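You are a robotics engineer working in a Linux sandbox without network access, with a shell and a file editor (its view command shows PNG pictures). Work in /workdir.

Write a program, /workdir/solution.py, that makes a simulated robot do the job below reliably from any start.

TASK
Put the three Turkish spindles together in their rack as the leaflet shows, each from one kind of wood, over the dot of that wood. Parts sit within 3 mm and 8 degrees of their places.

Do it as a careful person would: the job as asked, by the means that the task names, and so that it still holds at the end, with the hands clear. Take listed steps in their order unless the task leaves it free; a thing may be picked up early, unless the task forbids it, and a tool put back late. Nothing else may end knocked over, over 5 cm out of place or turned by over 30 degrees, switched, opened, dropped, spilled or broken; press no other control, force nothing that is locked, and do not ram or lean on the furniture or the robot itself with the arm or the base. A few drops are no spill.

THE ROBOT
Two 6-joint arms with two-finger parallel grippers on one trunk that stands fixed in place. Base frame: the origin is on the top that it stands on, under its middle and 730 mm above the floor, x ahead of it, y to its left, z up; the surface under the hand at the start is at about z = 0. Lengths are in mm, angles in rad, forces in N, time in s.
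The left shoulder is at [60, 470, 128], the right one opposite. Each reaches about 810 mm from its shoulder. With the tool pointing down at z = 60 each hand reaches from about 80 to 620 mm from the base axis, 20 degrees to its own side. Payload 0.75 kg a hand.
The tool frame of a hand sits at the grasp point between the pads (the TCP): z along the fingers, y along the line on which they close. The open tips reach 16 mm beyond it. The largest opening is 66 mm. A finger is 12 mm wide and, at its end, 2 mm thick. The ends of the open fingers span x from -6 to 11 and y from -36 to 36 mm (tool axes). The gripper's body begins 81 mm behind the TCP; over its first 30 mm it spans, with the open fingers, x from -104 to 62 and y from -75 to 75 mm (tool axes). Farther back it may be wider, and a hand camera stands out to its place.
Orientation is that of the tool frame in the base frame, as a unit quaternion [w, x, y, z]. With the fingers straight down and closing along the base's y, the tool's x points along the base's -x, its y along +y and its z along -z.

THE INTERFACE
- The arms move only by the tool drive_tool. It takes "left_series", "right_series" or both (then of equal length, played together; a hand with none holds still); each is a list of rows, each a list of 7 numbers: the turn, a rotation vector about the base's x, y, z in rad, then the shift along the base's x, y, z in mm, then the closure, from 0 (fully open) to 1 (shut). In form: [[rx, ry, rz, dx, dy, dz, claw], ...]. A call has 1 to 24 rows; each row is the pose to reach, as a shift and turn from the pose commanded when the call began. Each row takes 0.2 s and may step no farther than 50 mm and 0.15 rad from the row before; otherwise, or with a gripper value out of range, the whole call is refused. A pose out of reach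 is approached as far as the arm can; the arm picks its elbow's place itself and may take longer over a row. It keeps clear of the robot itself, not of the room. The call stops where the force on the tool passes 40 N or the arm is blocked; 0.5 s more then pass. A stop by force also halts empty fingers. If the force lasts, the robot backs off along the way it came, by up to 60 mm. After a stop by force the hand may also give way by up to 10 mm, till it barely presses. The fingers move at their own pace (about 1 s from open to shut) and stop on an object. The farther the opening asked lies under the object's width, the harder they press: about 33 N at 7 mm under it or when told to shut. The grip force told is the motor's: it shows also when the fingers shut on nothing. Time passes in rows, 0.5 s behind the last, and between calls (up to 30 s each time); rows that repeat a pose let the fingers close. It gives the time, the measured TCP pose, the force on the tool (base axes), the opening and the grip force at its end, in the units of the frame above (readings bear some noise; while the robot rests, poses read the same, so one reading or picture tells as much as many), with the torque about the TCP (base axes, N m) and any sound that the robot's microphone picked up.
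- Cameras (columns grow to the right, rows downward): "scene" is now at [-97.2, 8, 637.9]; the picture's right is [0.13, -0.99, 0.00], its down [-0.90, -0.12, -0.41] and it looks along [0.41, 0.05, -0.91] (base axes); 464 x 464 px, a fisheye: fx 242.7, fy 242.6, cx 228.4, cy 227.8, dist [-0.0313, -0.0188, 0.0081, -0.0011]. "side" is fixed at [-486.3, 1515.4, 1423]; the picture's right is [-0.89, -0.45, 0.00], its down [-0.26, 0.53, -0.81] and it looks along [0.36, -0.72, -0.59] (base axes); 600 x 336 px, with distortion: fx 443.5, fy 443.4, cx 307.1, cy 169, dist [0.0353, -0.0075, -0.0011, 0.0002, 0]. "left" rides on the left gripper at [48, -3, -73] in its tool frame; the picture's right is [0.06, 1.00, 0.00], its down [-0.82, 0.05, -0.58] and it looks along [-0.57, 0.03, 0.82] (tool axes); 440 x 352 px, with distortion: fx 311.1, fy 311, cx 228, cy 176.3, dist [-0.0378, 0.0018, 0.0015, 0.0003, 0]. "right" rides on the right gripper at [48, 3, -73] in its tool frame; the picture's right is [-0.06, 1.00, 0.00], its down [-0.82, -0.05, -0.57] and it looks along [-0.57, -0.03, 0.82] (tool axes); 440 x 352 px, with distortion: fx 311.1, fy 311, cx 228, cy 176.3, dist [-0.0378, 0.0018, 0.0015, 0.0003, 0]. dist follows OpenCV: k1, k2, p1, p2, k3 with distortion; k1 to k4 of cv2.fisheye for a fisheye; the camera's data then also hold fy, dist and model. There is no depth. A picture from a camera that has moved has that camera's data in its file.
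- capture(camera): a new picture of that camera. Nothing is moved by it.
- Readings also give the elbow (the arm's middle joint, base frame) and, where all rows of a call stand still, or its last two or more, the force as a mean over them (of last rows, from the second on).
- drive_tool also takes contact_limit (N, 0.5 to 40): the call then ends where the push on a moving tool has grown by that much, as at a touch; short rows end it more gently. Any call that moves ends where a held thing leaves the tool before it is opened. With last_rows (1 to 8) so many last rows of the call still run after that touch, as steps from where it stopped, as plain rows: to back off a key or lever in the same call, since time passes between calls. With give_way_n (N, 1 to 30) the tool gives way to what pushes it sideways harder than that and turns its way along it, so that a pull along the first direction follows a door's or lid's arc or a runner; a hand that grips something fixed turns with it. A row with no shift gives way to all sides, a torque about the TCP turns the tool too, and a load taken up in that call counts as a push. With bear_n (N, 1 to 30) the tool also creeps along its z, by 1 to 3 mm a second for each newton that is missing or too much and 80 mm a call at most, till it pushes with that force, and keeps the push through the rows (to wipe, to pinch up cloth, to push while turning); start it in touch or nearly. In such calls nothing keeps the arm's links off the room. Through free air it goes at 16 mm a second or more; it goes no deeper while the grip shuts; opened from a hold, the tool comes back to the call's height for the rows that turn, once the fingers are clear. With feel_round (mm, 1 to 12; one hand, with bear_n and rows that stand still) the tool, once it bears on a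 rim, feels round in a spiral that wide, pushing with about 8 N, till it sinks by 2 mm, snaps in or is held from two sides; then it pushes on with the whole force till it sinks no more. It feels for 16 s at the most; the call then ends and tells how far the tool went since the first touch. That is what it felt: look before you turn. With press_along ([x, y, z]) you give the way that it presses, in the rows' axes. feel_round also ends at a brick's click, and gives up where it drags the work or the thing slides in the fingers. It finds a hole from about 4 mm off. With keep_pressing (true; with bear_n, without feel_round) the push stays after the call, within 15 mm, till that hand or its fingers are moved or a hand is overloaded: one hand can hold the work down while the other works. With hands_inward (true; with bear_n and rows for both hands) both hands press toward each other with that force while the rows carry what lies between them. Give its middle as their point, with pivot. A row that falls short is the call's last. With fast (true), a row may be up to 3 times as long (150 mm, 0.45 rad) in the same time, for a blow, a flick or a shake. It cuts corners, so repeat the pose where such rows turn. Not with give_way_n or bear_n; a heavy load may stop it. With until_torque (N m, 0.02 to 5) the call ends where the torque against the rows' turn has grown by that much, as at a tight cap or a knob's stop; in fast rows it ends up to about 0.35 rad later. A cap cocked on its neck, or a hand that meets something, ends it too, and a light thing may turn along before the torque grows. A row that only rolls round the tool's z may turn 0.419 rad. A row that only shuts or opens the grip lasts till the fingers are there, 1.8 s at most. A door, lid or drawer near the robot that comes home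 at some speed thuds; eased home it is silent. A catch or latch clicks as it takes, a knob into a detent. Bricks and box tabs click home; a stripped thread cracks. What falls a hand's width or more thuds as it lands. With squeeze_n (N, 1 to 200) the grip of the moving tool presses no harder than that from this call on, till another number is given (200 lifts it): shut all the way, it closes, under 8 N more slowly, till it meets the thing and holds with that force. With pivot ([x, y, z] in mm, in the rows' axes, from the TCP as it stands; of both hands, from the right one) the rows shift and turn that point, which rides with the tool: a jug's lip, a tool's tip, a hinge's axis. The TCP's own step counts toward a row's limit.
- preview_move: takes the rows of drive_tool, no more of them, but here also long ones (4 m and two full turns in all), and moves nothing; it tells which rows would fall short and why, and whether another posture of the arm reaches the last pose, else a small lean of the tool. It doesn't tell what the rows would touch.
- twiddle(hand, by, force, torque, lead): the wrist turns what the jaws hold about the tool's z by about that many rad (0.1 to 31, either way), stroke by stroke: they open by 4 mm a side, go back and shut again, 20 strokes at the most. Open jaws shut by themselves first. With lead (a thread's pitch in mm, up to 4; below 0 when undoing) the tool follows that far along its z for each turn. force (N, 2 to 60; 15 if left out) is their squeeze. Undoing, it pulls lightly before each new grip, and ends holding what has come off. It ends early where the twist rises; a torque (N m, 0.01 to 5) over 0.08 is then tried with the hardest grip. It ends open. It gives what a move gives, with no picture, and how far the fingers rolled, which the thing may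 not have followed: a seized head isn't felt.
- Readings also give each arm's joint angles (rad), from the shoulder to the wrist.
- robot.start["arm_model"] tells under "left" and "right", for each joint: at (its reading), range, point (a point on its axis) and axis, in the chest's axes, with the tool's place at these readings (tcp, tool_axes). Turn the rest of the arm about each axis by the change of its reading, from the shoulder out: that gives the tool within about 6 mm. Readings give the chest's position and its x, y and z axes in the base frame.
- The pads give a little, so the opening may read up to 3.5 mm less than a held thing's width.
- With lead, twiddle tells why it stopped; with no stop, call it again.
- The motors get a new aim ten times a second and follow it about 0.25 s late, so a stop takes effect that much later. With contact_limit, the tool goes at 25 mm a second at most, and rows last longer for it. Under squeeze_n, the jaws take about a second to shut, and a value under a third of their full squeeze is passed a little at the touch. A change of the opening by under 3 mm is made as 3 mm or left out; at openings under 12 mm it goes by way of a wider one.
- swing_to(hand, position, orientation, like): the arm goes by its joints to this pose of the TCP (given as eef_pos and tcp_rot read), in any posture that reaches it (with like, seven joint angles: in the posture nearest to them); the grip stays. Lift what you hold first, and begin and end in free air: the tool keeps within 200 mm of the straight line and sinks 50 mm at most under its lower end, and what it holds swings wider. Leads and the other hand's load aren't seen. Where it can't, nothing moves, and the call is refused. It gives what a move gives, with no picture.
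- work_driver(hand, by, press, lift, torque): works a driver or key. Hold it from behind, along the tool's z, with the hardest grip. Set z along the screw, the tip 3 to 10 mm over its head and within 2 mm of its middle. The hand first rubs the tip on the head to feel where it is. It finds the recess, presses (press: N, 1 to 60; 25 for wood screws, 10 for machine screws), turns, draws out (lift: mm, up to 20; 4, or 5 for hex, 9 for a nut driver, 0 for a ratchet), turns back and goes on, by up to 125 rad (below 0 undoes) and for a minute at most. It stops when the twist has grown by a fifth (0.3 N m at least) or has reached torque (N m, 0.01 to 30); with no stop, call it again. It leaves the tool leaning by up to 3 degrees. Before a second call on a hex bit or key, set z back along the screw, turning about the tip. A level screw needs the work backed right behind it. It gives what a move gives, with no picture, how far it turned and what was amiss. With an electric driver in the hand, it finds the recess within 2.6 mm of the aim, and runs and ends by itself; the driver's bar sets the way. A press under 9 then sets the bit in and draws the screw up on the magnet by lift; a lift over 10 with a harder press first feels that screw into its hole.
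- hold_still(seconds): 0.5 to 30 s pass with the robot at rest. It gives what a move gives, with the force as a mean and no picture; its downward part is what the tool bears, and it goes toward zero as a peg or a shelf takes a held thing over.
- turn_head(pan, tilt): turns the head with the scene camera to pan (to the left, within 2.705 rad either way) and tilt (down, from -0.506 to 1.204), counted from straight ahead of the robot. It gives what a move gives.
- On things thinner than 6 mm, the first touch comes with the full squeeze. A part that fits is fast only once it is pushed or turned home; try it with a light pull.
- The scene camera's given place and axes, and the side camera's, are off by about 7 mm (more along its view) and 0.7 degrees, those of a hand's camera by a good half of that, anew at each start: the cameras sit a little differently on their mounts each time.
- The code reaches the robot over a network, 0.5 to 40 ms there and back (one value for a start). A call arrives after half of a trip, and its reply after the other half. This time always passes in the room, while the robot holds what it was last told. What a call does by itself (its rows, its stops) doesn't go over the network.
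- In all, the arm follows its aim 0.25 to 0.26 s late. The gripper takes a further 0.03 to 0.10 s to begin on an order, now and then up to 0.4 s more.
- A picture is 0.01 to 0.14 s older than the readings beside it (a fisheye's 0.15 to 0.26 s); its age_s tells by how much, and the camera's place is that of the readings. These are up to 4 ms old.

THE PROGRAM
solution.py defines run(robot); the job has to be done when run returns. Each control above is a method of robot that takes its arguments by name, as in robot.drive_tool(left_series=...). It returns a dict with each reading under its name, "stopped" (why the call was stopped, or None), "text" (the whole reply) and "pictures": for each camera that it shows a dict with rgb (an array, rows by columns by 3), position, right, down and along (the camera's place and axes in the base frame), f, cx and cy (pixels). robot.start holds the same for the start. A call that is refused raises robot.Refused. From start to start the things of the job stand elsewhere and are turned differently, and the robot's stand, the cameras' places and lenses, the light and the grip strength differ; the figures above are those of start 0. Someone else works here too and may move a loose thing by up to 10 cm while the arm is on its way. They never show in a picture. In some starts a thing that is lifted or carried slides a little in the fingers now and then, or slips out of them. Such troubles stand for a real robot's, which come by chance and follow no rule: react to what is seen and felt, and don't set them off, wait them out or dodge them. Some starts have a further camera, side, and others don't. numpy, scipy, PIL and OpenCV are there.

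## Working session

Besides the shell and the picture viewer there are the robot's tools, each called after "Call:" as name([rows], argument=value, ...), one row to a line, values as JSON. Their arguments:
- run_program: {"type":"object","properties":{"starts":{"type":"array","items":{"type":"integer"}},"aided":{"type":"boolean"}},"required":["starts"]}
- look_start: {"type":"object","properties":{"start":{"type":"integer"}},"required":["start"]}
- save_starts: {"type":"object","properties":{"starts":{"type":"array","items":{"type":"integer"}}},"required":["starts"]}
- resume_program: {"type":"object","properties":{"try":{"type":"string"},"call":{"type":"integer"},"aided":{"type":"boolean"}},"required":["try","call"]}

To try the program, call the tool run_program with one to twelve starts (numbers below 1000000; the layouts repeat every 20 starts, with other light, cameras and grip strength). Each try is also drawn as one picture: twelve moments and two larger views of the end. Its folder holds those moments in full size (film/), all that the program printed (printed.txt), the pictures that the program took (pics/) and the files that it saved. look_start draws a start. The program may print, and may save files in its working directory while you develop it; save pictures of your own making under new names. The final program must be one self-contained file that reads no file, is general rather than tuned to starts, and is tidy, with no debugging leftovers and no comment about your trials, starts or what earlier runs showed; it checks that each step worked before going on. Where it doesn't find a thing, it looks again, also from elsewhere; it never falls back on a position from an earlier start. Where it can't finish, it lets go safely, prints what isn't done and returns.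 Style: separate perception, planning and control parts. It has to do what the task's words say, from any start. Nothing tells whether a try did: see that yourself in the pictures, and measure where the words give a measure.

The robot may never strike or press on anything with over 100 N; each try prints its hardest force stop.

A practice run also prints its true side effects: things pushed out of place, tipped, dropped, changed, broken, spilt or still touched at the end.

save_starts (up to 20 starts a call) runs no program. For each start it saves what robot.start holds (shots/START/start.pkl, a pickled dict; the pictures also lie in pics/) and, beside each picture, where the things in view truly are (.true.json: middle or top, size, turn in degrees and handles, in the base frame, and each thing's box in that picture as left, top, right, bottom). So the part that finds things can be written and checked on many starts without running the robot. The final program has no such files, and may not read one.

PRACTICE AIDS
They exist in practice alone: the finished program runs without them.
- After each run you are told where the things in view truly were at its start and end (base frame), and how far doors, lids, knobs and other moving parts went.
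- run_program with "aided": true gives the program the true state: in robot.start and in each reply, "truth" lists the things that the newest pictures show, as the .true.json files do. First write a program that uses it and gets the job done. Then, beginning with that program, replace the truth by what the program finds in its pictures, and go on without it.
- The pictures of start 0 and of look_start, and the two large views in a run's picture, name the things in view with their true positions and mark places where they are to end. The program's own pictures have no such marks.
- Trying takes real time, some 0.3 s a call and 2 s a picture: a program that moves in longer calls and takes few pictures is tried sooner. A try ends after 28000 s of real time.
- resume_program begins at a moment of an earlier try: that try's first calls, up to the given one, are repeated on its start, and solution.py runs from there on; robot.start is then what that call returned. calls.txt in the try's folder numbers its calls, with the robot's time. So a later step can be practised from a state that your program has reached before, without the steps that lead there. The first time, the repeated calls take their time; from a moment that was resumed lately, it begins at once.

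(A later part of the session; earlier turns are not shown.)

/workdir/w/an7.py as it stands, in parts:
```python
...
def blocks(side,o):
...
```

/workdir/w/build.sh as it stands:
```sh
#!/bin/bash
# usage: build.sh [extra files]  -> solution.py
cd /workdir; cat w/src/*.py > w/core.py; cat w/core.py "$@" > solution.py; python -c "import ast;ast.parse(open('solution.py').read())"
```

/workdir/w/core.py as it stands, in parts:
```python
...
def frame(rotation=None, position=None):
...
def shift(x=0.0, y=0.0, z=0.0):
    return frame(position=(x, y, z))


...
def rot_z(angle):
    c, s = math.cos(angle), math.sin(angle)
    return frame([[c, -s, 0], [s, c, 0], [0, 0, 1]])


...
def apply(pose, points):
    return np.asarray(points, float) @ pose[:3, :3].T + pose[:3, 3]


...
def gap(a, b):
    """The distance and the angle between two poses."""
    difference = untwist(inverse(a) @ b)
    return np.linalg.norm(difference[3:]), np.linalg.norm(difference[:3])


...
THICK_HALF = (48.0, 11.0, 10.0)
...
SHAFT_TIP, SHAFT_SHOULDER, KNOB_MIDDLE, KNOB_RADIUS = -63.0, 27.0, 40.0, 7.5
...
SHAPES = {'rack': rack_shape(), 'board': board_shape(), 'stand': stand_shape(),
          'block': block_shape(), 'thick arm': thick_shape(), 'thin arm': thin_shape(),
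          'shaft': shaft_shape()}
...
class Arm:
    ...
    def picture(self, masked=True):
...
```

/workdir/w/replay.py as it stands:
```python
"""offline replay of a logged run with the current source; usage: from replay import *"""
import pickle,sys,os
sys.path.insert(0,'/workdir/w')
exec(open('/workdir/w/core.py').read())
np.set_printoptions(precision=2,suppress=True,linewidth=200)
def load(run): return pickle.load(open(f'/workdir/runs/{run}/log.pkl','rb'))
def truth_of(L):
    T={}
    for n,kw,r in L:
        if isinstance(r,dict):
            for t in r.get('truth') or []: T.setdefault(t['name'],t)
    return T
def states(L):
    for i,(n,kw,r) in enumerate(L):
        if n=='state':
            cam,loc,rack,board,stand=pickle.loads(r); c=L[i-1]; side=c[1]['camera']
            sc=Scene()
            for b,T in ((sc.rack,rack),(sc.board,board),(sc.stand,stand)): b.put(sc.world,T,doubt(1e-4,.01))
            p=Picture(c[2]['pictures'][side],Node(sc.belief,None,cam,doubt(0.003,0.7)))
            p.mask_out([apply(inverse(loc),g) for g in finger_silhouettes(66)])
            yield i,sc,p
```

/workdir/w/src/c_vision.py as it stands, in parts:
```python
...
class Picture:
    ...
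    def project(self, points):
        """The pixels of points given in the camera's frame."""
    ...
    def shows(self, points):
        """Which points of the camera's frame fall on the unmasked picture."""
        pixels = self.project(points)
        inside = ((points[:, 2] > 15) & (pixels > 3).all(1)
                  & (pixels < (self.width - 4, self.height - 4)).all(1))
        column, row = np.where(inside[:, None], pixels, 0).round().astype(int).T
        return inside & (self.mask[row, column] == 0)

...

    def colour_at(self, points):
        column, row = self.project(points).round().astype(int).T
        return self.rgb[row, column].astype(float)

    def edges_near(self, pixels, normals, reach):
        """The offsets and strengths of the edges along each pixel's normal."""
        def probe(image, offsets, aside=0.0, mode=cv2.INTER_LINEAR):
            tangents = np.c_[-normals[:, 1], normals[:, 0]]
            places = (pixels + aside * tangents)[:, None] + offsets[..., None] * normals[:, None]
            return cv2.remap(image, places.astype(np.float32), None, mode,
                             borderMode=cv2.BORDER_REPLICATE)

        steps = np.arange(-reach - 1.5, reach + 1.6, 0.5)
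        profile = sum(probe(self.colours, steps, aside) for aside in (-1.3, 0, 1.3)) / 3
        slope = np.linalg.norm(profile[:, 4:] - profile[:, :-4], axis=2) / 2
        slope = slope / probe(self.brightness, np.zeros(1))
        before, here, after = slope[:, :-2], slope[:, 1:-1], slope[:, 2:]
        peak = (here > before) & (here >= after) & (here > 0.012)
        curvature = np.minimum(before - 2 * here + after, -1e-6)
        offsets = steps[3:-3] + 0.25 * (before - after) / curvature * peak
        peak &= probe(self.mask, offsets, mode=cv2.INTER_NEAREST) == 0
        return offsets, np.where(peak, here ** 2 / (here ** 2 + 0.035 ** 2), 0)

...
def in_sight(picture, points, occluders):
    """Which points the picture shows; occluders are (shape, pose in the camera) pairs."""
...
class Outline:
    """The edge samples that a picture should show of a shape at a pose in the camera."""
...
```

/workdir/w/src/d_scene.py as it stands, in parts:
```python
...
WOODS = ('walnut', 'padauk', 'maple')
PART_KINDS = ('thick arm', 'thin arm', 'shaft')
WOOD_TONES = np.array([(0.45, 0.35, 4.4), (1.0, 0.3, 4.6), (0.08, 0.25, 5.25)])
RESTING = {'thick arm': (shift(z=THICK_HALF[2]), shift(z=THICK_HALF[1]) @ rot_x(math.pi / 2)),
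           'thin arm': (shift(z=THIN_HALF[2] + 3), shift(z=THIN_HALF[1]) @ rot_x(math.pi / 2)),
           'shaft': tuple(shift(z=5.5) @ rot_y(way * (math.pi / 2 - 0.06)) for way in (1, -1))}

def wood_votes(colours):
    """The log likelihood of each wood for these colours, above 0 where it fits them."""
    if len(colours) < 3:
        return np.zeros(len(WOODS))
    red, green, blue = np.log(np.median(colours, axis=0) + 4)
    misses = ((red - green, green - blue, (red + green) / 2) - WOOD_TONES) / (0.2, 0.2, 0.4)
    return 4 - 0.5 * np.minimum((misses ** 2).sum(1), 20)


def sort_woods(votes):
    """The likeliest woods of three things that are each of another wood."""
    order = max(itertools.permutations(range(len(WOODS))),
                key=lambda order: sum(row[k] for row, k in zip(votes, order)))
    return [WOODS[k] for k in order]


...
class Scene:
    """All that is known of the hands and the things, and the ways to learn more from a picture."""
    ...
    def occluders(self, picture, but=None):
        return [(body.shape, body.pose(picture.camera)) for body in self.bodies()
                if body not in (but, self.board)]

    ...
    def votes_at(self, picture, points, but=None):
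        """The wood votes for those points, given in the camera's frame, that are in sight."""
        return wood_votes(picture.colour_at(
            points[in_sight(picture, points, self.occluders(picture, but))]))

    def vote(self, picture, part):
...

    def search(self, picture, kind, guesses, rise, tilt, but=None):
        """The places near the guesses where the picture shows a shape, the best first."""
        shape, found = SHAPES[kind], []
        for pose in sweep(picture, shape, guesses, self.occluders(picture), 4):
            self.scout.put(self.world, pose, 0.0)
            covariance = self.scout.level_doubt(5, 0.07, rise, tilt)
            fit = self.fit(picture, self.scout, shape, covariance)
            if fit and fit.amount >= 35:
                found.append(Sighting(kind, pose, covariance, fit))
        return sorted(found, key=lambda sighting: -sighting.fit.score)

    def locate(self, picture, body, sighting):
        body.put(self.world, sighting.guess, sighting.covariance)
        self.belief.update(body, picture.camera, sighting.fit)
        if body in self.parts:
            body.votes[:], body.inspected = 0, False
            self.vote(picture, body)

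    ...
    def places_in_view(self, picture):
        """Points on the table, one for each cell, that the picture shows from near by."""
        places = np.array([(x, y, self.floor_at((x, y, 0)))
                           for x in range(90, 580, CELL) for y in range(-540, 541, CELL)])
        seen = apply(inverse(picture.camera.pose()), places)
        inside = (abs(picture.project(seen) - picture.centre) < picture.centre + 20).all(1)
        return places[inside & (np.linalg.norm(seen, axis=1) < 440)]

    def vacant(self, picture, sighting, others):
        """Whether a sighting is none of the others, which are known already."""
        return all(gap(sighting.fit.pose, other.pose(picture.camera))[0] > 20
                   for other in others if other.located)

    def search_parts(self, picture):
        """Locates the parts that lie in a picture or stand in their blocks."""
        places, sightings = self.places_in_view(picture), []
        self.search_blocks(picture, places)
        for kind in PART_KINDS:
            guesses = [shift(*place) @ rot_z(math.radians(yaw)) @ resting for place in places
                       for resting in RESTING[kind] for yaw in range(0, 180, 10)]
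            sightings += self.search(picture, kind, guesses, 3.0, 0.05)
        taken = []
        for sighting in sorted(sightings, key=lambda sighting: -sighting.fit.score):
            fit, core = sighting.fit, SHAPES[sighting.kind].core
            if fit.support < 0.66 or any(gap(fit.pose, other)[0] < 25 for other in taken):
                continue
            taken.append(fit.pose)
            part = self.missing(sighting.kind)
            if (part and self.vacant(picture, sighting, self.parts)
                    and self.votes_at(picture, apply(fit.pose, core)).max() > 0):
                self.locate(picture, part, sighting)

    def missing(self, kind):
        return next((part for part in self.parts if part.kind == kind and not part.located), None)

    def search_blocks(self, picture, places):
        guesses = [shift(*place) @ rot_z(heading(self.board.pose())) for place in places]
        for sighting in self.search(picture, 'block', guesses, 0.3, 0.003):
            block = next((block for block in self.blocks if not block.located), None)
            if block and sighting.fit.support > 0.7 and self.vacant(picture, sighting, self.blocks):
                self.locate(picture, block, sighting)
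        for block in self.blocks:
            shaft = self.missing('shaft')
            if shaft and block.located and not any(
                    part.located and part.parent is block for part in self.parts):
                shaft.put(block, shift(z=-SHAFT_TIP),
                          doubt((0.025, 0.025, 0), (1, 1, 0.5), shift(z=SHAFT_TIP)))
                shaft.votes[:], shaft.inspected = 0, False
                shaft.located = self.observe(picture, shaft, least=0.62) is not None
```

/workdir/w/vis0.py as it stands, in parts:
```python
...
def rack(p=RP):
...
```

```bash
cd /workdir; cat > w/an14.py <<'E'
from replay import *
F=pickle.load(open('/tmp/f1.pkl','rb'))+pickle.load(open('/tmp/f2.pkl','rb'))
P={}
for run in sorted({f[0] for f in F}):
    for i,sc,p in states(load(run)): P[run,i]=(sc,p)
def tones(c):
    r,g,b=np.log(c+4).T; return np.c_[r-g,g-b,(r+g)/2]
cores={'thick arm':np.array([(k*x,y,0) for k in (1,-1) for x in range(14,44,3) for y in (-2,2)],float),
 'thin arm':np.array([(k*x,y,0) for k in (1,-1) for x in range(10,42,3) for y in (-1.5,1.5)],float),
 'shaft':np.array([(0,0,z) for z in range(-48,56,3)],float)}
rows=[]
for run,i,kind,pose,sup,amt,score,name,d,c in F:
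    sc,p=P[run,i]; sh=SHAPES[kind]; occ=sc.occluders(p)
    pts=apply(pose,cores[kind]); ok=in_sight(p,pts,occ)
    if ok.sum()<4: continue
    t=tones(p.colour_at(pts[ok])); m=np.median(t,0)
    pur=(np.linalg.norm((t-m)/(0.15,0.15,0.6),axis=1)<1).mean()
    o=Outline(p,sh,pose,occ)
    mask=np.zeros(p.mask.shape,np.uint8)
    for part in ([sh.corners] if kind!='shaft' else [sh.corners[:36],sh.corners[36:]]): cv2.fillConvexPoly(mask,cv2.convexHull(np.int32(p.project(apply(pose,part)).round())),1)
    halo=(cv2.dilate(mask,np.ones((9,9)))>cv2.dilate(mask,np.ones((5,5))))&(p.mask==0)
    h=tones(p.rgb[halo].astype(float))
    apart=(np.linalg.norm((h-m)/(0.1,0.1,0.25),axis=1)>1).mean()
    rows.append((d<8 and name.endswith(kind),sup,amt,pur,apart,ok.mean(),run,i,kind,name,round(d),c.round(0),m))
print('TRUE',sum(r[0] for r in rows))
for r in sorted((r for r in rows if r[0]),key=lambda r:r[1]*r[3]*r[4])[:14]: print(np.array(r[1:6]),*r[6:])
print('FALSE')
for r in sorted((r for r in rows if not r[0] and r[10]>15),key=lambda r:-r[1]*r[3]*r[4])[:16]: print(np.array(r[1:6]),*r[6:])
print('WRONG KIND')
for r in sorted((r for r in rows if not r[0] and r[10]<=15),key=lambda r:-r[1]*r[3]*r[4])[:8]: print(np.array(r[1:6]),*r[6:])
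E
cd w; python an14.py
```

```text
TRUE 71
[ 0.67 63.02  0.45  1.    1.  ] 011_start4 56 thick arm walnut thick arm 3 [150. 173.   8.] [0.38 0.36 4.66]
[ 0.81 47.08  0.53  1.    1.  ] 011_start4 56 thick arm walnut thick arm 3 [152. 170.  13.] [0.38 0.36 4.69]
[ 0.75 64.55  0.68  1.    1.  ] 011_start15 56 thick arm walnut thick arm 5 [223. 258.  17.] [0.53 0.63 3.89]
[ 0.75 64.58  0.7   1.    1.  ] 011_start15 56 thick arm walnut thick arm 4 [223. 257.  17.] [0.53 0.63 3.86]
[ 0.77 55.5   0.75  1.    1.  ] 011_start9 51 thick arm padauk thick arm 3 [291. 262.  18.] [0.87 0.34 4.72]
[ 0.74 54.36  0.82  1.    0.91] 011_start15 67 thin arm padauk thin arm 5 [ 277. -213.   15.] [0.87 0.32 4.96]
[ 0.75 70.6   0.82  1.    1.  ] 011_start7 95 thick arm padauk thick arm 4 [532. 360.   7.] [0.97 0.49 4.31]
[ 0.75 70.45  0.82  1.    1.  ] 011_start7 95 thick arm padauk thick arm 6 [533. 360.   6.] [0.97 0.48 4.33]
[ 0.68 85.93  1.    1.    0.97] 011_start7 92 thick arm walnut thick arm 3 [185. 311.  17.] [0.41 0.34 4.76]
[ 0.79 62.72  0.88  1.    1.  ] 011_start4 59 thick arm padauk thick arm 4 [467. 160.  16.] [0.88 0.37 4.75]
[ 0.79 65.94  0.88  1.    1.  ] 011_start7 56 thick arm maple thick arm 5 [182. 183.  16.] [0.   0.08 5.55]
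[ 0.75 86.2   0.93  1.    1.  ] 011_start13 46 thick arm padauk thick arm 4 [375. 282.  17.] [0.67 0.18 4.89]
[ 0.74 64.7   0.95  1.    1.  ] 011_start7 101 thick arm maple thick arm 3 [182. 177.  17.] [0.02 0.15 5.46]
[ 0.82 96.77  0.86  1.    1.  ] 011_start4 73 thin arm walnut thin arm 3 [ 276. -309.   16.] [0.31 0.28 4.64]
FALSE
[ 0.76 40.59  1.    0.99  0.89] 011_start7 114 shaft spindle rack kit board 80 [369. -52.  23.] [-0.03  0.22  3.5 ]
[ 0.76 40.1   1.    0.98  0.57] 011_start13 73 shaft padauk thin arm 137 [ 167. -227.   10.] [0.33 0.56 4.55]
[ 0.78 47.71  0.91  0.97  1.  ] 011_start9 46 thin arm padauk thick arm 117 [181. 295.  14.] [-0.04  0.09  5.35]
[ 0.7  40.74  1.    0.99  0.95] 011_start4 59 thin arm spindle rack kit board 37 [368.  27.  14.] [-0.07  0.24  3.45]
[ 0.7  37.45  1.    0.98  1.  ] 011_start13 60 thin arm walnut thick arm 28 [369. -11.  18.] [0.   0.22 3.02]
[ 0.77 53.89  0.91  0.98  1.  ] 011_start7 92 thin arm walnut thick arm 90 [176. 401.  12.] [0.04 0.16 5.17]
[ 0.69 35.68  1.    0.98  0.77] 011_start15 73 shaft spindle rack 169 [175. -43.  -2.] [0.33 0.52 5.09]
[ 0.68 48.18  1.    1.    1.  ] 011_start7 83 thin arm padauk thick arm 56 [482. 379.  32.] [0.97 0.49 4.34]
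[ 0.68 54.72  1.    1.    1.  ] 011_start7 95 thin arm padauk thick arm 21 [512. 354.  21.] [0.98 0.56 4.11]
[ 0.68 45.57  1.    0.99  1.  ] 011_start7 107 thin arm spindle rack kit board 138 [369. 153.  21.] [0.03 0.27 3.53]
[ 0.68 43.33  1.    0.98  1.  ] 011_start15 60 thin arm maple thick arm 62 [369. 158.  20.] [-0.04  0.25  3.42]
[ 0.68 39.9   1.    0.99  0.91] 011_start4 59 shaft spindle rack kit board 37 [368.  34.  18.] [-0.09  0.23  3.45]
[ 0.72 42.53  1.    0.93  0.61] 011_start7 49 thin arm walnut thick arm 119 [174. 430.   9.] [0.06 0.18 4.93]
[ 0.69 37.1   1.    0.96  0.89] 011_start9 76 shaft walnut thin arm 133 [ 169. -489.    4.] [0.13 0.31 4.77]
[ 0.67 48.27  1.    0.99  1.  ] 011_start9 63 thin arm walnut thick arm 133 [368.  49.  17.] [-0.13  0.21  3.29]
[ 0.68 41.11  1.    0.96  1.  ] 011_start4 59 shaft spindle rack kit board 72 [368.  82.  15.] [-0.07  0.24  3.49]
WRONG KIND
[ 0.79 59.93  1.    1.    1.  ] 011_start9 76 thin arm maple thin arm 9 [ 279. -364.   13.] [0.1  0.25 5.14]
[ 0.78 61.96  1.    1.    1.  ] 011_start4 52 thin arm padauk thick arm 6 [469. 156.  24.] [0.87 0.35 4.84]
[ 0.74 66.67  1.    1.    1.  ] 011_start7 98 thin arm padauk thick arm 8 [522. 359.   8.] [0.97 0.54 4.2 ]
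[ 0.85 57.38  0.85  1.    0.77] 011_start7 76 thin arm padauk thin arm 12 [ 281. -206.   10.] [0.84 0.29 4.91]
[ 0.7  71.02  1.    1.    1.  ] 011_start7 46 thin arm padauk thick arm 10 [520. 359.  10.] [0.71 0.41 4.49]
[ 0.68 35.56  1.    1.    0.5 ] 011_start7 88 thin arm padauk thick arm 7 [535. 363.  10.] [0.95 0.39 4.83]
[ 0.71 41.01  0.95  1.    0.95] 011_start15 67 thick arm walnut thin arm 6 [ 279. -312.   23.] [0.42 0.35 4.68]
[ 0.69 57.46  0.98  1.    1.  ] 011_start9 46 thin arm padauk thick arm 10 [283. 257.  19.] [0.6  0.17 5.  ]
```

```bash
cd /workdir; cat > w/an14.py <<'E'
from replay import *
F=pickle.load(open('/tmp/f1.pkl','rb'))+pickle.load(open('/tmp/f2.pkl','rb'))
P={}
for run in sorted({f[0] for f in F}):
    for i,sc,p in states(load(run)): P[run,i]=(sc,p)
def tones(c):
    r,g,b=np.log(c+4).T; return np.c_[r-g,g-b,(r+g)/2]
WT=np.array([(0.41,0.40,4.45),(0.88,0.38,4.7),(0.10,0.26,5.3)])
rows=[]
for run,i,kind,pose,sup,amt,score,name,d,c in F:
    sc,p=P[run,i]; sh=SHAPES[kind]; occ=sc.occluders(p)
    ax=np.eye(3)[2 if kind=='shaft' else 0]; L=63 if kind=='shaft' else 48
    s=np.arange(-L-24,L+25,2.)
    pts=apply(pose,s[:,None]*ax); ok=in_sight(p,pts,occ)
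    t=np.full((len(s),3),np.nan); t[ok]=tones(p.colour_at(pts[ok]))
    inner=(abs(s)<L-8)&((abs(s)>13)|(kind=='shaft'))
    if (ok&inner).sum()<8: continue
    m=np.nanmedian(t[inner],0); sc_=(0.1,0.1,0.25)
    D=np.linalg.norm((t-m)/sc_,axis=1)
    dd=np.linalg.norm(np.diff(t,axis=0)/sc_,axis=1)[inner[1:]&inner[:-1]]
    rough=np.nanpercentile(dd,75)
    ends=[np.median(D[ok&(k*s>L+12)]) if (ok&(k*s>L+12)).sum()>1 else -1 for k in (1,-1)]
    v=np.sqrt((((m-WT)/(0.12,0.15,0.33))**2).sum(1).min())
    rows.append((d<13 and name.endswith(kind),sup,amt,rough,*ends,v,run[4:],i,kind,name,round(d),c.round(0)))
print('TRUE',sum(r[0] for r in rows))
T=[r for r in rows if r[0]]; A=np.array([r[1:7] for r in T]); print(np.percentile(A,[0,5,25,50,75,95,100],axis=0))
for r in T:
    if r[3]>0.4 or any(0<e<1.5 for e in r[4:6]) or r[6]>2.4: print(np.array(r[1:7]),*r[7:])
print('FALSE')
for r in sorted((r for r in rows if not r[0] and r[11]>15 and r[1]>0.6 and r[6]<3 and r[3]<0.5 and min(abs(r[4]),abs(r[5]))>0.9),key=lambda r:-r[1])[:22]: print(np.array(r[1:7]),*r[7:])
E
cd w; python an14.py
```

```text
TRUE 76
[[  0.56  39.52   0.07  -1.    -1.     0.21]
 [  0.73  45.77   0.09  -1.    -1.     0.31]
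 [  0.76  55.39   0.19   3.73   0.57   0.55]
 [  0.79  68.5    0.35   4.76   4.32   0.89]
 [  0.81  80.73   0.53   7.78   8.5    1.12]
 [  0.85  98.24   1.15   9.98  10.12   2.27]
 [  0.86 121.3    2.27  11.59  11.94   3.22]]
[ 0.81 47.08  1.01  4.06  3.53  0.88] start4 56 thick arm walnut thick arm 3 [152. 170.  13.]
[ 0.67 63.02  2.27  4.1   3.75  0.96] start4 56 thick arm walnut thick arm 3 [150. 173.   8.]
[ 0.79 62.72  0.56  6.56 10.31  0.21] start4 59 thick arm padauk thick arm 4 [467. 160.  16.]
[ 0.82 96.77  0.49  4.73  4.54  1.18] start4 73 thin arm walnut thin arm 3 [ 276. -309.   16.]
[ 0.83 70.97  0.62  9.65  9.68  0.6 ] start4 73 thin arm padauk thin arm 3 [ 275. -208.   17.]
[ 0.82 88.36  0.09  4.35  1.1   0.76] start9 46 thick arm maple thick arm 4 [514. 231.  13.]
[ 0.75 75.56  0.25  8.39  8.38  2.59] start9 46 thick arm padauk thick arm 5 [289. 259.  16.]
[ 0.82 87.77  0.09  4.35  1.11  0.77] start9 46 thick arm maple thick arm 5 [514. 231.  12.]
[ 0.77 55.5   1.06  5.8  10.36  0.31] start9 51 thick arm padauk thick arm 3 [291. 262.  18.]
[ 0.79 70.74  0.43 -1.    1.19  0.61] start9 56 thick arm maple thick arm 10 [520. 235.   9.]
[ 0.77 41.47  0.56  5.35 -1.    0.89] start9 73 thin arm walnut thin arm 4 [ 274. -413.   16.]
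[ 0.85 61.61  0.58  9.15  9.03  1.36] start9 76 thin arm padauk thin arm 6 [ 278. -312.   14.]
[ 0.79 46.36  0.64  5.02 -1.    1.11] start9 76 thin arm walnut thin arm 5 [ 278. -413.   16.]
[ 0.73 62.    1.06 11.59 11.94  2.6 ] start13 53 thick arm padauk thick arm 9 [377. 290.  15.]
[ 0.79 64.11  0.56  4.96  5.15  0.36] start13 64 thick arm walnut thick arm 5 [395. -15.  16.]
[ 0.77 47.03  0.55  9.24  9.36  0.52] start13 70 thin arm padauk thin arm 4 [ 274. -312.   15.]
[ 0.84 47.19  0.45  5.17 -1.    0.22] start13 73 thin arm walnut thin arm 7 [ 280. -413.   16.]
[ 0.75 51.86  0.51  9.74  9.74  0.26] start13 73 thin arm padauk thin arm 6 [ 280. -312.   16.]
[  0.73 103.93   0.53  -1.    -1.     0.74] start7 46 thick arm padauk thick arm 4 [529. 360.   8.]
[  0.73 103.72   0.47  -1.    -1.     0.75] start7 46 thick arm padauk thick arm 5 [529. 360.   7.]
[  0.8  121.3    0.16   1.27   4.15   0.41] start7 49 thick arm maple thick arm 1 [183. 178.  19.]
[ 0.82 96.42  0.46  5.07  4.53  0.93] start7 70 thin arm walnut thin arm 3 [ 277. -309.   17.]
[ 0.86 70.5   0.72  9.91  9.59  0.38] start7 70 thin arm padauk thin arm 4 [ 276. -208.   17.]
[ 0.84 55.07  0.48  4.92  4.68  1.15] start7 76 thin arm walnut thin arm 3 [ 277. -310.   17.]
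[ 0.85 57.38  0.67 -1.    9.18  1.07] start7 76 thin arm padauk thin arm 12 [ 281. -206.   10.]
[ 0.85 61.92  0.44  4.16  3.87  2.05] start7 79 thin arm walnut thin arm 4 [ 274. -310.   15.]
[ 0.56 45.05  0.54  3.74  3.27  1.85] start7 79 thin arm walnut thin arm 13 [ 287. -314.   19.]
[ 0.79 39.52  0.5   7.96 -1.    0.66] start7 88 thick arm padauk thick arm 1 [529. 358.  11.]
[ 0.75 70.45  1.14  9.44  8.67  1.84] start7 95 thick arm padauk thick arm 6 [533. 360.   6.]
[ 0.75 70.6   1.17  9.45  8.7   1.85] start7 95 thick arm padauk thick arm 4 [532. 360.   7.]
[ 0.8  85.34  0.87  9.32  9.37  2.16] start7 98 thick arm padauk thick arm 5 [533. 359.   7.]
[ 0.84 58.24  0.13  0.8   4.87  0.35] start7 110 thick arm maple thick arm 1 [183. 178.  20.]
[ 0.86 53.64  0.5   9.03 -1.    1.02] start7 125 thin arm padauk thin arm 1 [ 276. -210.   18.]
[ 0.76 78.36  0.47  6.98  9.98  0.43] start15 46 thick arm padauk thick arm 3 [457. 316.  17.]
[ 0.8  53.8   0.53  7.71 10.13  0.65] start15 49 thick arm padauk thick arm 4 [458. 320.  18.]
[ 0.79 88.63  0.45  5.4   3.7   0.4 ] start15 52 thick arm walnut thick arm 2 [224. 253.  17.]
[ 0.75 64.58  1.63  9.08  8.67  3.22] start15 56 thick arm walnut thick arm 4 [223. 257.  17.]
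[ 0.75 64.55  1.64  9.05  8.64  3.2 ] start15 56 thick arm walnut thick arm 5 [223. 258.  17.]
[ 0.74 54.36  0.44 -1.    9.18  0.99] start15 67 thin arm padauk thin arm 5 [ 277. -213.   15.]
FALSE
[ 0.69 37.1   0.43 -1.    1.32  1.65] start9 76 shaft walnut thin arm 133 [ 169. -489.    4.]
[ 0.68 53.94  0.15 -1.    1.12  0.52] start9 56 thin arm maple thick arm 20 [529. 240.   6.]
[ 0.67 72.39  0.49  1.65 -1.    1.44] start4 49 thin arm walnut thick arm 42 [165. 211.  13.]
[ 0.66 88.24  0.48  3.68  3.3   2.  ] start7 79 thick arm walnut thin arm 16 [ 273. -312.    4.]
[ 0.64 66.52  0.3   1.6  -1.    1.5 ] start7 46 thin arm padauk thick arm 20 [549. 354.   5.]
[ 0.63 62.26  0.36  4.94  2.71  1.32] start13 70 thick arm walnut shaft 51 [ 401. -351.   23.]
[ 0.6  57.74  0.24  0.93  1.12  1.59] start7 43 shaft walnut thick arm 145 [162. 454.  13.]
```

```bash
cd /workdir/w; sed -i 's/^for r in sorted((r for r in rows if not r\[0\].*/for r in sorted((r for r in rows if not r[0] and r[11]>15 and r[1]>0.66 and r[6]<3),key=lambda r:-r[1])[:26]: print(np.array(r[1:7]),*r[7:])/' an14.py; python an14.py | sed -n '/FALSE/,$p'
```

```text
FALSE
[ 0.78 47.71  1.16 -1.    0.47  1.63] start9 46 thin arm padauk thick arm 117 [181. 295.  14.]
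[ 0.77 53.89  1.58  2.35  4.15  0.94] start7 92 thin arm walnut thick arm 90 [176. 401.  12.]
[ 0.77 66.18  0.99 -1.    3.7   0.98] start7 95 thin arm walnut thick arm 90 [176. 400.   7.]
[ 0.76 40.1   0.68 -1.    0.39  1.27] start13 73 shaft padauk thin arm 137 [ 167. -227.   10.]
[ 0.75 42.49  1.   -1.    5.36  2.88] start13 49 shaft walnut thick arm 23 [386. -38.  15.]
[ 0.74 73.54  1.77  2.26  1.37  1.58] start15 43 thin arm walnut thick arm 154 [174. 399.   8.]
[ 0.73 76.3   2.08 -1.    3.34  1.12] start15 52 thin arm walnut thick arm 134 [175. 377.   3.]
[ 0.72 42.53  0.62 -1.    4.82  0.91] start7 49 thin arm walnut thick arm 119 [174. 430.   9.]
[ 0.71 61.32  1.9  -1.    2.19  2.13] start9 43 thin arm padauk thick arm 130 [175. 313.  14.]
[ 0.71 53.6   2.   -1.    1.14  1.74] start15 52 thin arm walnut thick arm 154 [174. 399.   6.]
[ 0.71 72.35  1.77 -1.    3.5   1.03] start7 101 thin arm walnut thick arm 71 [177. 382.  12.]
[ 0.71 56.4   2.01  3.39  3.64  1.64] start9 43 thin arm padauk thick arm 120 [175. 275.   4.]
[ 0.71 59.48  1.96  2.3   4.76  1.1 ] start7 43 thin arm walnut thick arm 88 [174. 399.  12.]
[ 0.7  35.13  1.18  3.04 -1.    1.61] start9 46 shaft padauk thick arm 114 [183. 288.  13.]
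[ 0.7  57.81  1.61  2.67  3.4   1.12] start13 43 thin arm maple thick arm 39 [175. 275.   6.]
[ 0.7  56.47  1.35  2.91  4.41  0.87] start7 92 thin arm walnut thick arm 79 [176. 391.  17.]
[ 0.69 61.07  1.99  1.08  3.05  1.16] start15 43 thin arm walnut thick arm 132 [175. 375.   5.]
[ 0.69 35.68  0.27 -1.    0.35  2.18] start15 73 shaft spindle rack 169 [175. -43.  -2.]
[ 0.69 37.1   0.43 -1.    1.32  1.65] start9 76 shaft walnut thin arm 133 [ 169. -489.    4.]
[ 0.69 60.17  2.02  2.94  1.11  2.09] start4 43 thin arm walnut thick arm 231 [174. 402.  19.]
[ 0.69 44.09  1.26  1.82 -1.    2.56] start7 128 thin arm maple shaft 211 [ 592. -126.    9.]
[ 0.68 79.52  2.7   0.87  2.69  1.27] start4 43 thin arm walnut thick arm 201 [175. 372.  11.]
[ 0.68 53.94  0.15 -1.    1.12  0.52] start9 56 thin arm maple thick arm 20 [529. 240.   6.]
[ 0.68 48.18  0.56  8.96  8.76  1.49] start7 83 thin arm padauk thick arm 56 [482. 379.  32.]
[ 0.68 54.72  0.83  9.6   8.58  2.31] start7 95 thin arm padauk thick arm 21 [512. 354.  21.]
[ 0.67 72.39  0.49  1.65 -1.    1.44] start4 49 thin arm walnut thick arm 42 [165. 211.  13.]
```

```bash
cd /workdir; python - <<'E'
p='w/src/d_scene.py'; s=open(p).read()
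s=s.replace("WOOD_TONES = np.array([(0.45, 0.35, 4.4), (1.0, 0.3, 4.6), (0.08, 0.25, 5.25)])","WOOD_TONES = np.array([(0.41, 0.4, 4.45), (0.88, 0.38, 4.7), (0.1, 0.26, 5.3)])")
a=s.index("def wood_votes"); b=s.index("def sort_woods")
s=s[:a]+'''def wood_votes(tones):
    """The log likelihood of each wood for these tones, above 0 where it fits them."""
    if len(tones) < 3:
        return np.zeros(len(WOODS))
    misses = (np.median(tones, axis=0) - WOOD_TONES) / (0.14, 0.18, 0.4)
    return 5 - 0.5 * np.minimum((misses ** 2).sum(1), 25)


'''+s[b:]
s=s.replace('''        return wood_votes(picture.colour_at(
            points[in_sight(picture, points, self.occluders(picture, but))]))
''','''        seen = in_sight(picture, points, self.occluders(picture, but))
        return wood_votes(picture.tones_at(points[seen]))

    def stands_out(self, picture, sighting):
        """Whether a sighting is of one even wood, which ends where the part would."""
        axis, half, height = (2, -SHAFT_TIP, 0) if sighting.kind == 'shaft' else (0, 48, 4)
        along = np.arange(-half - 22, half + 23, 2)
        pose = sighting.fit.pose
        up = picture.camera.pose()[2, :3] * (THICK_HALF[2] if sighting.kind == 'thick arm' else height)
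        points = pose[:3, 3] + up + along[:, None] * pose[:3, axis]
        if not picture.shows(points[[0, -1]]).all():
            return False
        seen = in_sight(picture, points, self.occluders(picture))
        along, tones = along[seen], picture.tones_at(points[seen])
        own = tones[(abs(along) > 12) & (abs(along) < half - 8)]
        if len(own) < 12 or wood_votes(own).max() < 0:
            return False
        scale = (0.1, 0.1, 0.25)
        roughness = np.percentile(np.linalg.norm(np.diff(own, axis=0) / scale, axis=1), 75)
        apart = np.linalg.norm((tones - np.median(own, axis=0)) / scale, axis=1)
        beyond = [apart[way * along > half + 10] for way in (1, -1)]
        return roughness < 0.9 and all(np.median(end) > 0.7 for end in beyond if len(end) > 1)
''')
a=s.index("    def vacant"); b=s.index("    def missing")
s=s[:a]+'''    def search_parts(self, picture):
        """Locates the parts that lie in a picture or stand in their blocks."""
        places, sightings = self.places_in_view(picture), []
        self.search_blocks(picture, places)
        for kind in PART_KINDS:
            guesses = [shift(*place) @ rot_z(math.radians(yaw)) @ resting for place in places
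                       for resting in RESTING[kind] for yaw in range(0, 180, 10)]
            sightings += self.search(picture, kind, guesses, 3.0, 0.05)
        taken = [(body.shape, body.pose(picture.camera))
                 for body in (*self.parts, *self.blocks) if body.located]
        for sighting in sorted(sightings, key=lambda sighting: -sighting.fit.score):
            shape, fit = SHAPES[sighting.kind], sighting.fit
            far_behind = 2 * apply(fit.pose, shape.core)
            if fit.support > 0.68 and in_sight(picture, far_behind, taken).mean() > 0.7:
                taken.append((shape, fit.pose))
                part = self.missing(sighting.kind)
                if part and self.stands_out(picture, sighting):
                    self.locate(picture, part, sighting)

'''+s[b:]
s=s.replace('''            if block and sighting.fit.support > 0.7 and self.vacant(picture, sighting, self.blocks):
''','''            if block and sighting.fit.support > 0.7 and all(
                    gap(sighting.guess, other.pose())[0] > 25 for other in self.blocks if other.located):
''').replace("def search(self, picture, kind, guesses, rise, tilt, but=None):","def search(self, picture, kind, guesses, rise, tilt):")
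open(p,'w').write(s)
p='w/src/c_vision.py'; s=open(p).read()
a=s.index("    def colour_at"); b=s.index("    def edges_near")
s=s[:a]+'''    def tones_at(self, points):
        """The redness, yellowness and brightness, as logarithms, at points of the camera's frame."""
        column, row = self.project(points).round().astype(int).T
        red, green, blue = np.log(self.rgb[row, column] + 4.0).T
        return np.c_[red - green, green - blue, (red + green) / 2]

'''+s[b:]
open(p,'w').write(s)
E
w/build.sh; cat > w/an15.py <<'E'
from replay import *
import time
for run in sys.argv[1:]:
    L=load(run); T=truth_of(L); found={}; t0=time.time(); n=0
    for i,sc,p in states(L):
        off=sc.rack.pose()[:3,3]+(0,0,58.5)-T['spindle rack']['centre']
        sc.search_parts(p); n+=1
        for b in sc.parts:
            if b.located:
                c=b.pose()[:3,3]-off; d=np.linalg.norm(c-T[str(b)]['centre'])
                if d>12: print(run,i,'FALSE',b,c.round(0),round(d))
                else: found[str(b)]=found.get(str(b),0)+1
    print(run,n,'views',round(time.time()-t0),'s',[found.get(str(b),0) for b in Scene().parts])
E
cd w; (python an15.py 011_start4 011_start9 011_start13 & python an15.py 011_start7 011_start15; wait)
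```

```text
011_start4 10 views 52 s [1, 1, 1, 1, 1, 1, 1, 1, 1]
011_start9 73 FALSE padauk shaft [ 407. -305.   72.] 119
011_start9 10 views 53 s [1, 0, 2, 3, 1, 1, 1, 1, 2]
011_start13 10 views 54 s [2, 0, 2, 2, 2, 0, 1, 1, 2]
011_start7 83 FALSE padauk thin arm [481. 380.  30.] 625
011_start7 26 views 133 s [2, 3, 3, 1, 1, 0, 3, 0, 1]
011_start15 10 views 52 s [2, 0, 1, 2, 2, 0, 1, 2, 3]
```

```bash
cd /workdir; cat > w/an16.py <<'E'
from replay import *
ims=[]
for run,k in (('011_start9',73),('011_start9',76),('011_start7',83),('011_start13',73)):
  for i,sc,p in states(load(run)):
    if i==k:
        sc.search_parts(p); im=cv2.resize(p.rgb[...,::-1],None,fx=1.5,fy=1.5)
        for b in (*sc.parts,*sc.blocks):
            if b.located:
                print(run,k,b,b.pose()[:3,3].round(0),getattr(b,'votes',''))
                for u in Outline(p,b.shape,b.pose(p.camera),sc.occluders(p,b)).pixels: cv2.circle(im,tuple(np.int32(u*1.5)),1,(0,255,0),-1)
        ims.append(im)
cv2.imwrite('a.png',np.vstack([np.hstack(ims[:2]),np.hstack(ims[2:])]))
E
cd w; python an16.py
```

```text
011_start9 73 maple shaft [ 414. -304.   72.] [ 2.13 -7.5   4.5 ]
011_start9 73 padauk shaft [ 414. -304.   72.] [0. 0. 0.]
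011_start9 73 walnut shaft [ 414. -364.   72.] [ 3.88 -2.28 -4.81]
011_start9 73 block [ 413. -305.    9.] 
011_start9 73 block [ 413. -305.    9.] 
011_start9 73 block [ 413. -364.    9.] 
011_start9 76 padauk thin arm [ 284. -311.   16.] [ 1.41  4.39 -7.5 ]
011_start9 76 walnut shaft [ 413. -363.   72.] [ 4.85 -1.43 -1.31]
011_start9 76 maple thin arm [ 285. -362.   15.] [ 0.55 -7.5   4.92]
011_start9 76 maple shaft [ 414. -303.   72.] [-0.25 -7.5   4.99]
011_start9 76 padauk shaft [ 413. -423.   72.] [-2.15  4.55 -7.5 ]
011_start9 76 block [ 412. -364.    9.] 
011_start9 76 block [ 412. -304.    9.] 
011_start9 76 block [ 412. -424.    9.] 
011_start7 83 padauk thin arm [486. 380.  29.] [-2.76  4.24 -7.5 ]
011_start13 73 maple thin arm [ 275. -365.   16.] [ 0.73 -7.5   4.93]
011_start13 73 walnut shaft [ 403. -367.   72.] [ 4.65 -0.32 -2.6 ]
011_start13 73 padauk thin arm [ 275. -314.   16.] [-1.25  4.98 -7.5 ]
011_start13 73 maple shaft [ 401. -306.   72.] [ 1.29 -7.5   4.87]
011_start13 73 block [ 402. -367.    9.] 
011_start13 73 block [ 401. -307.    9.] 
```

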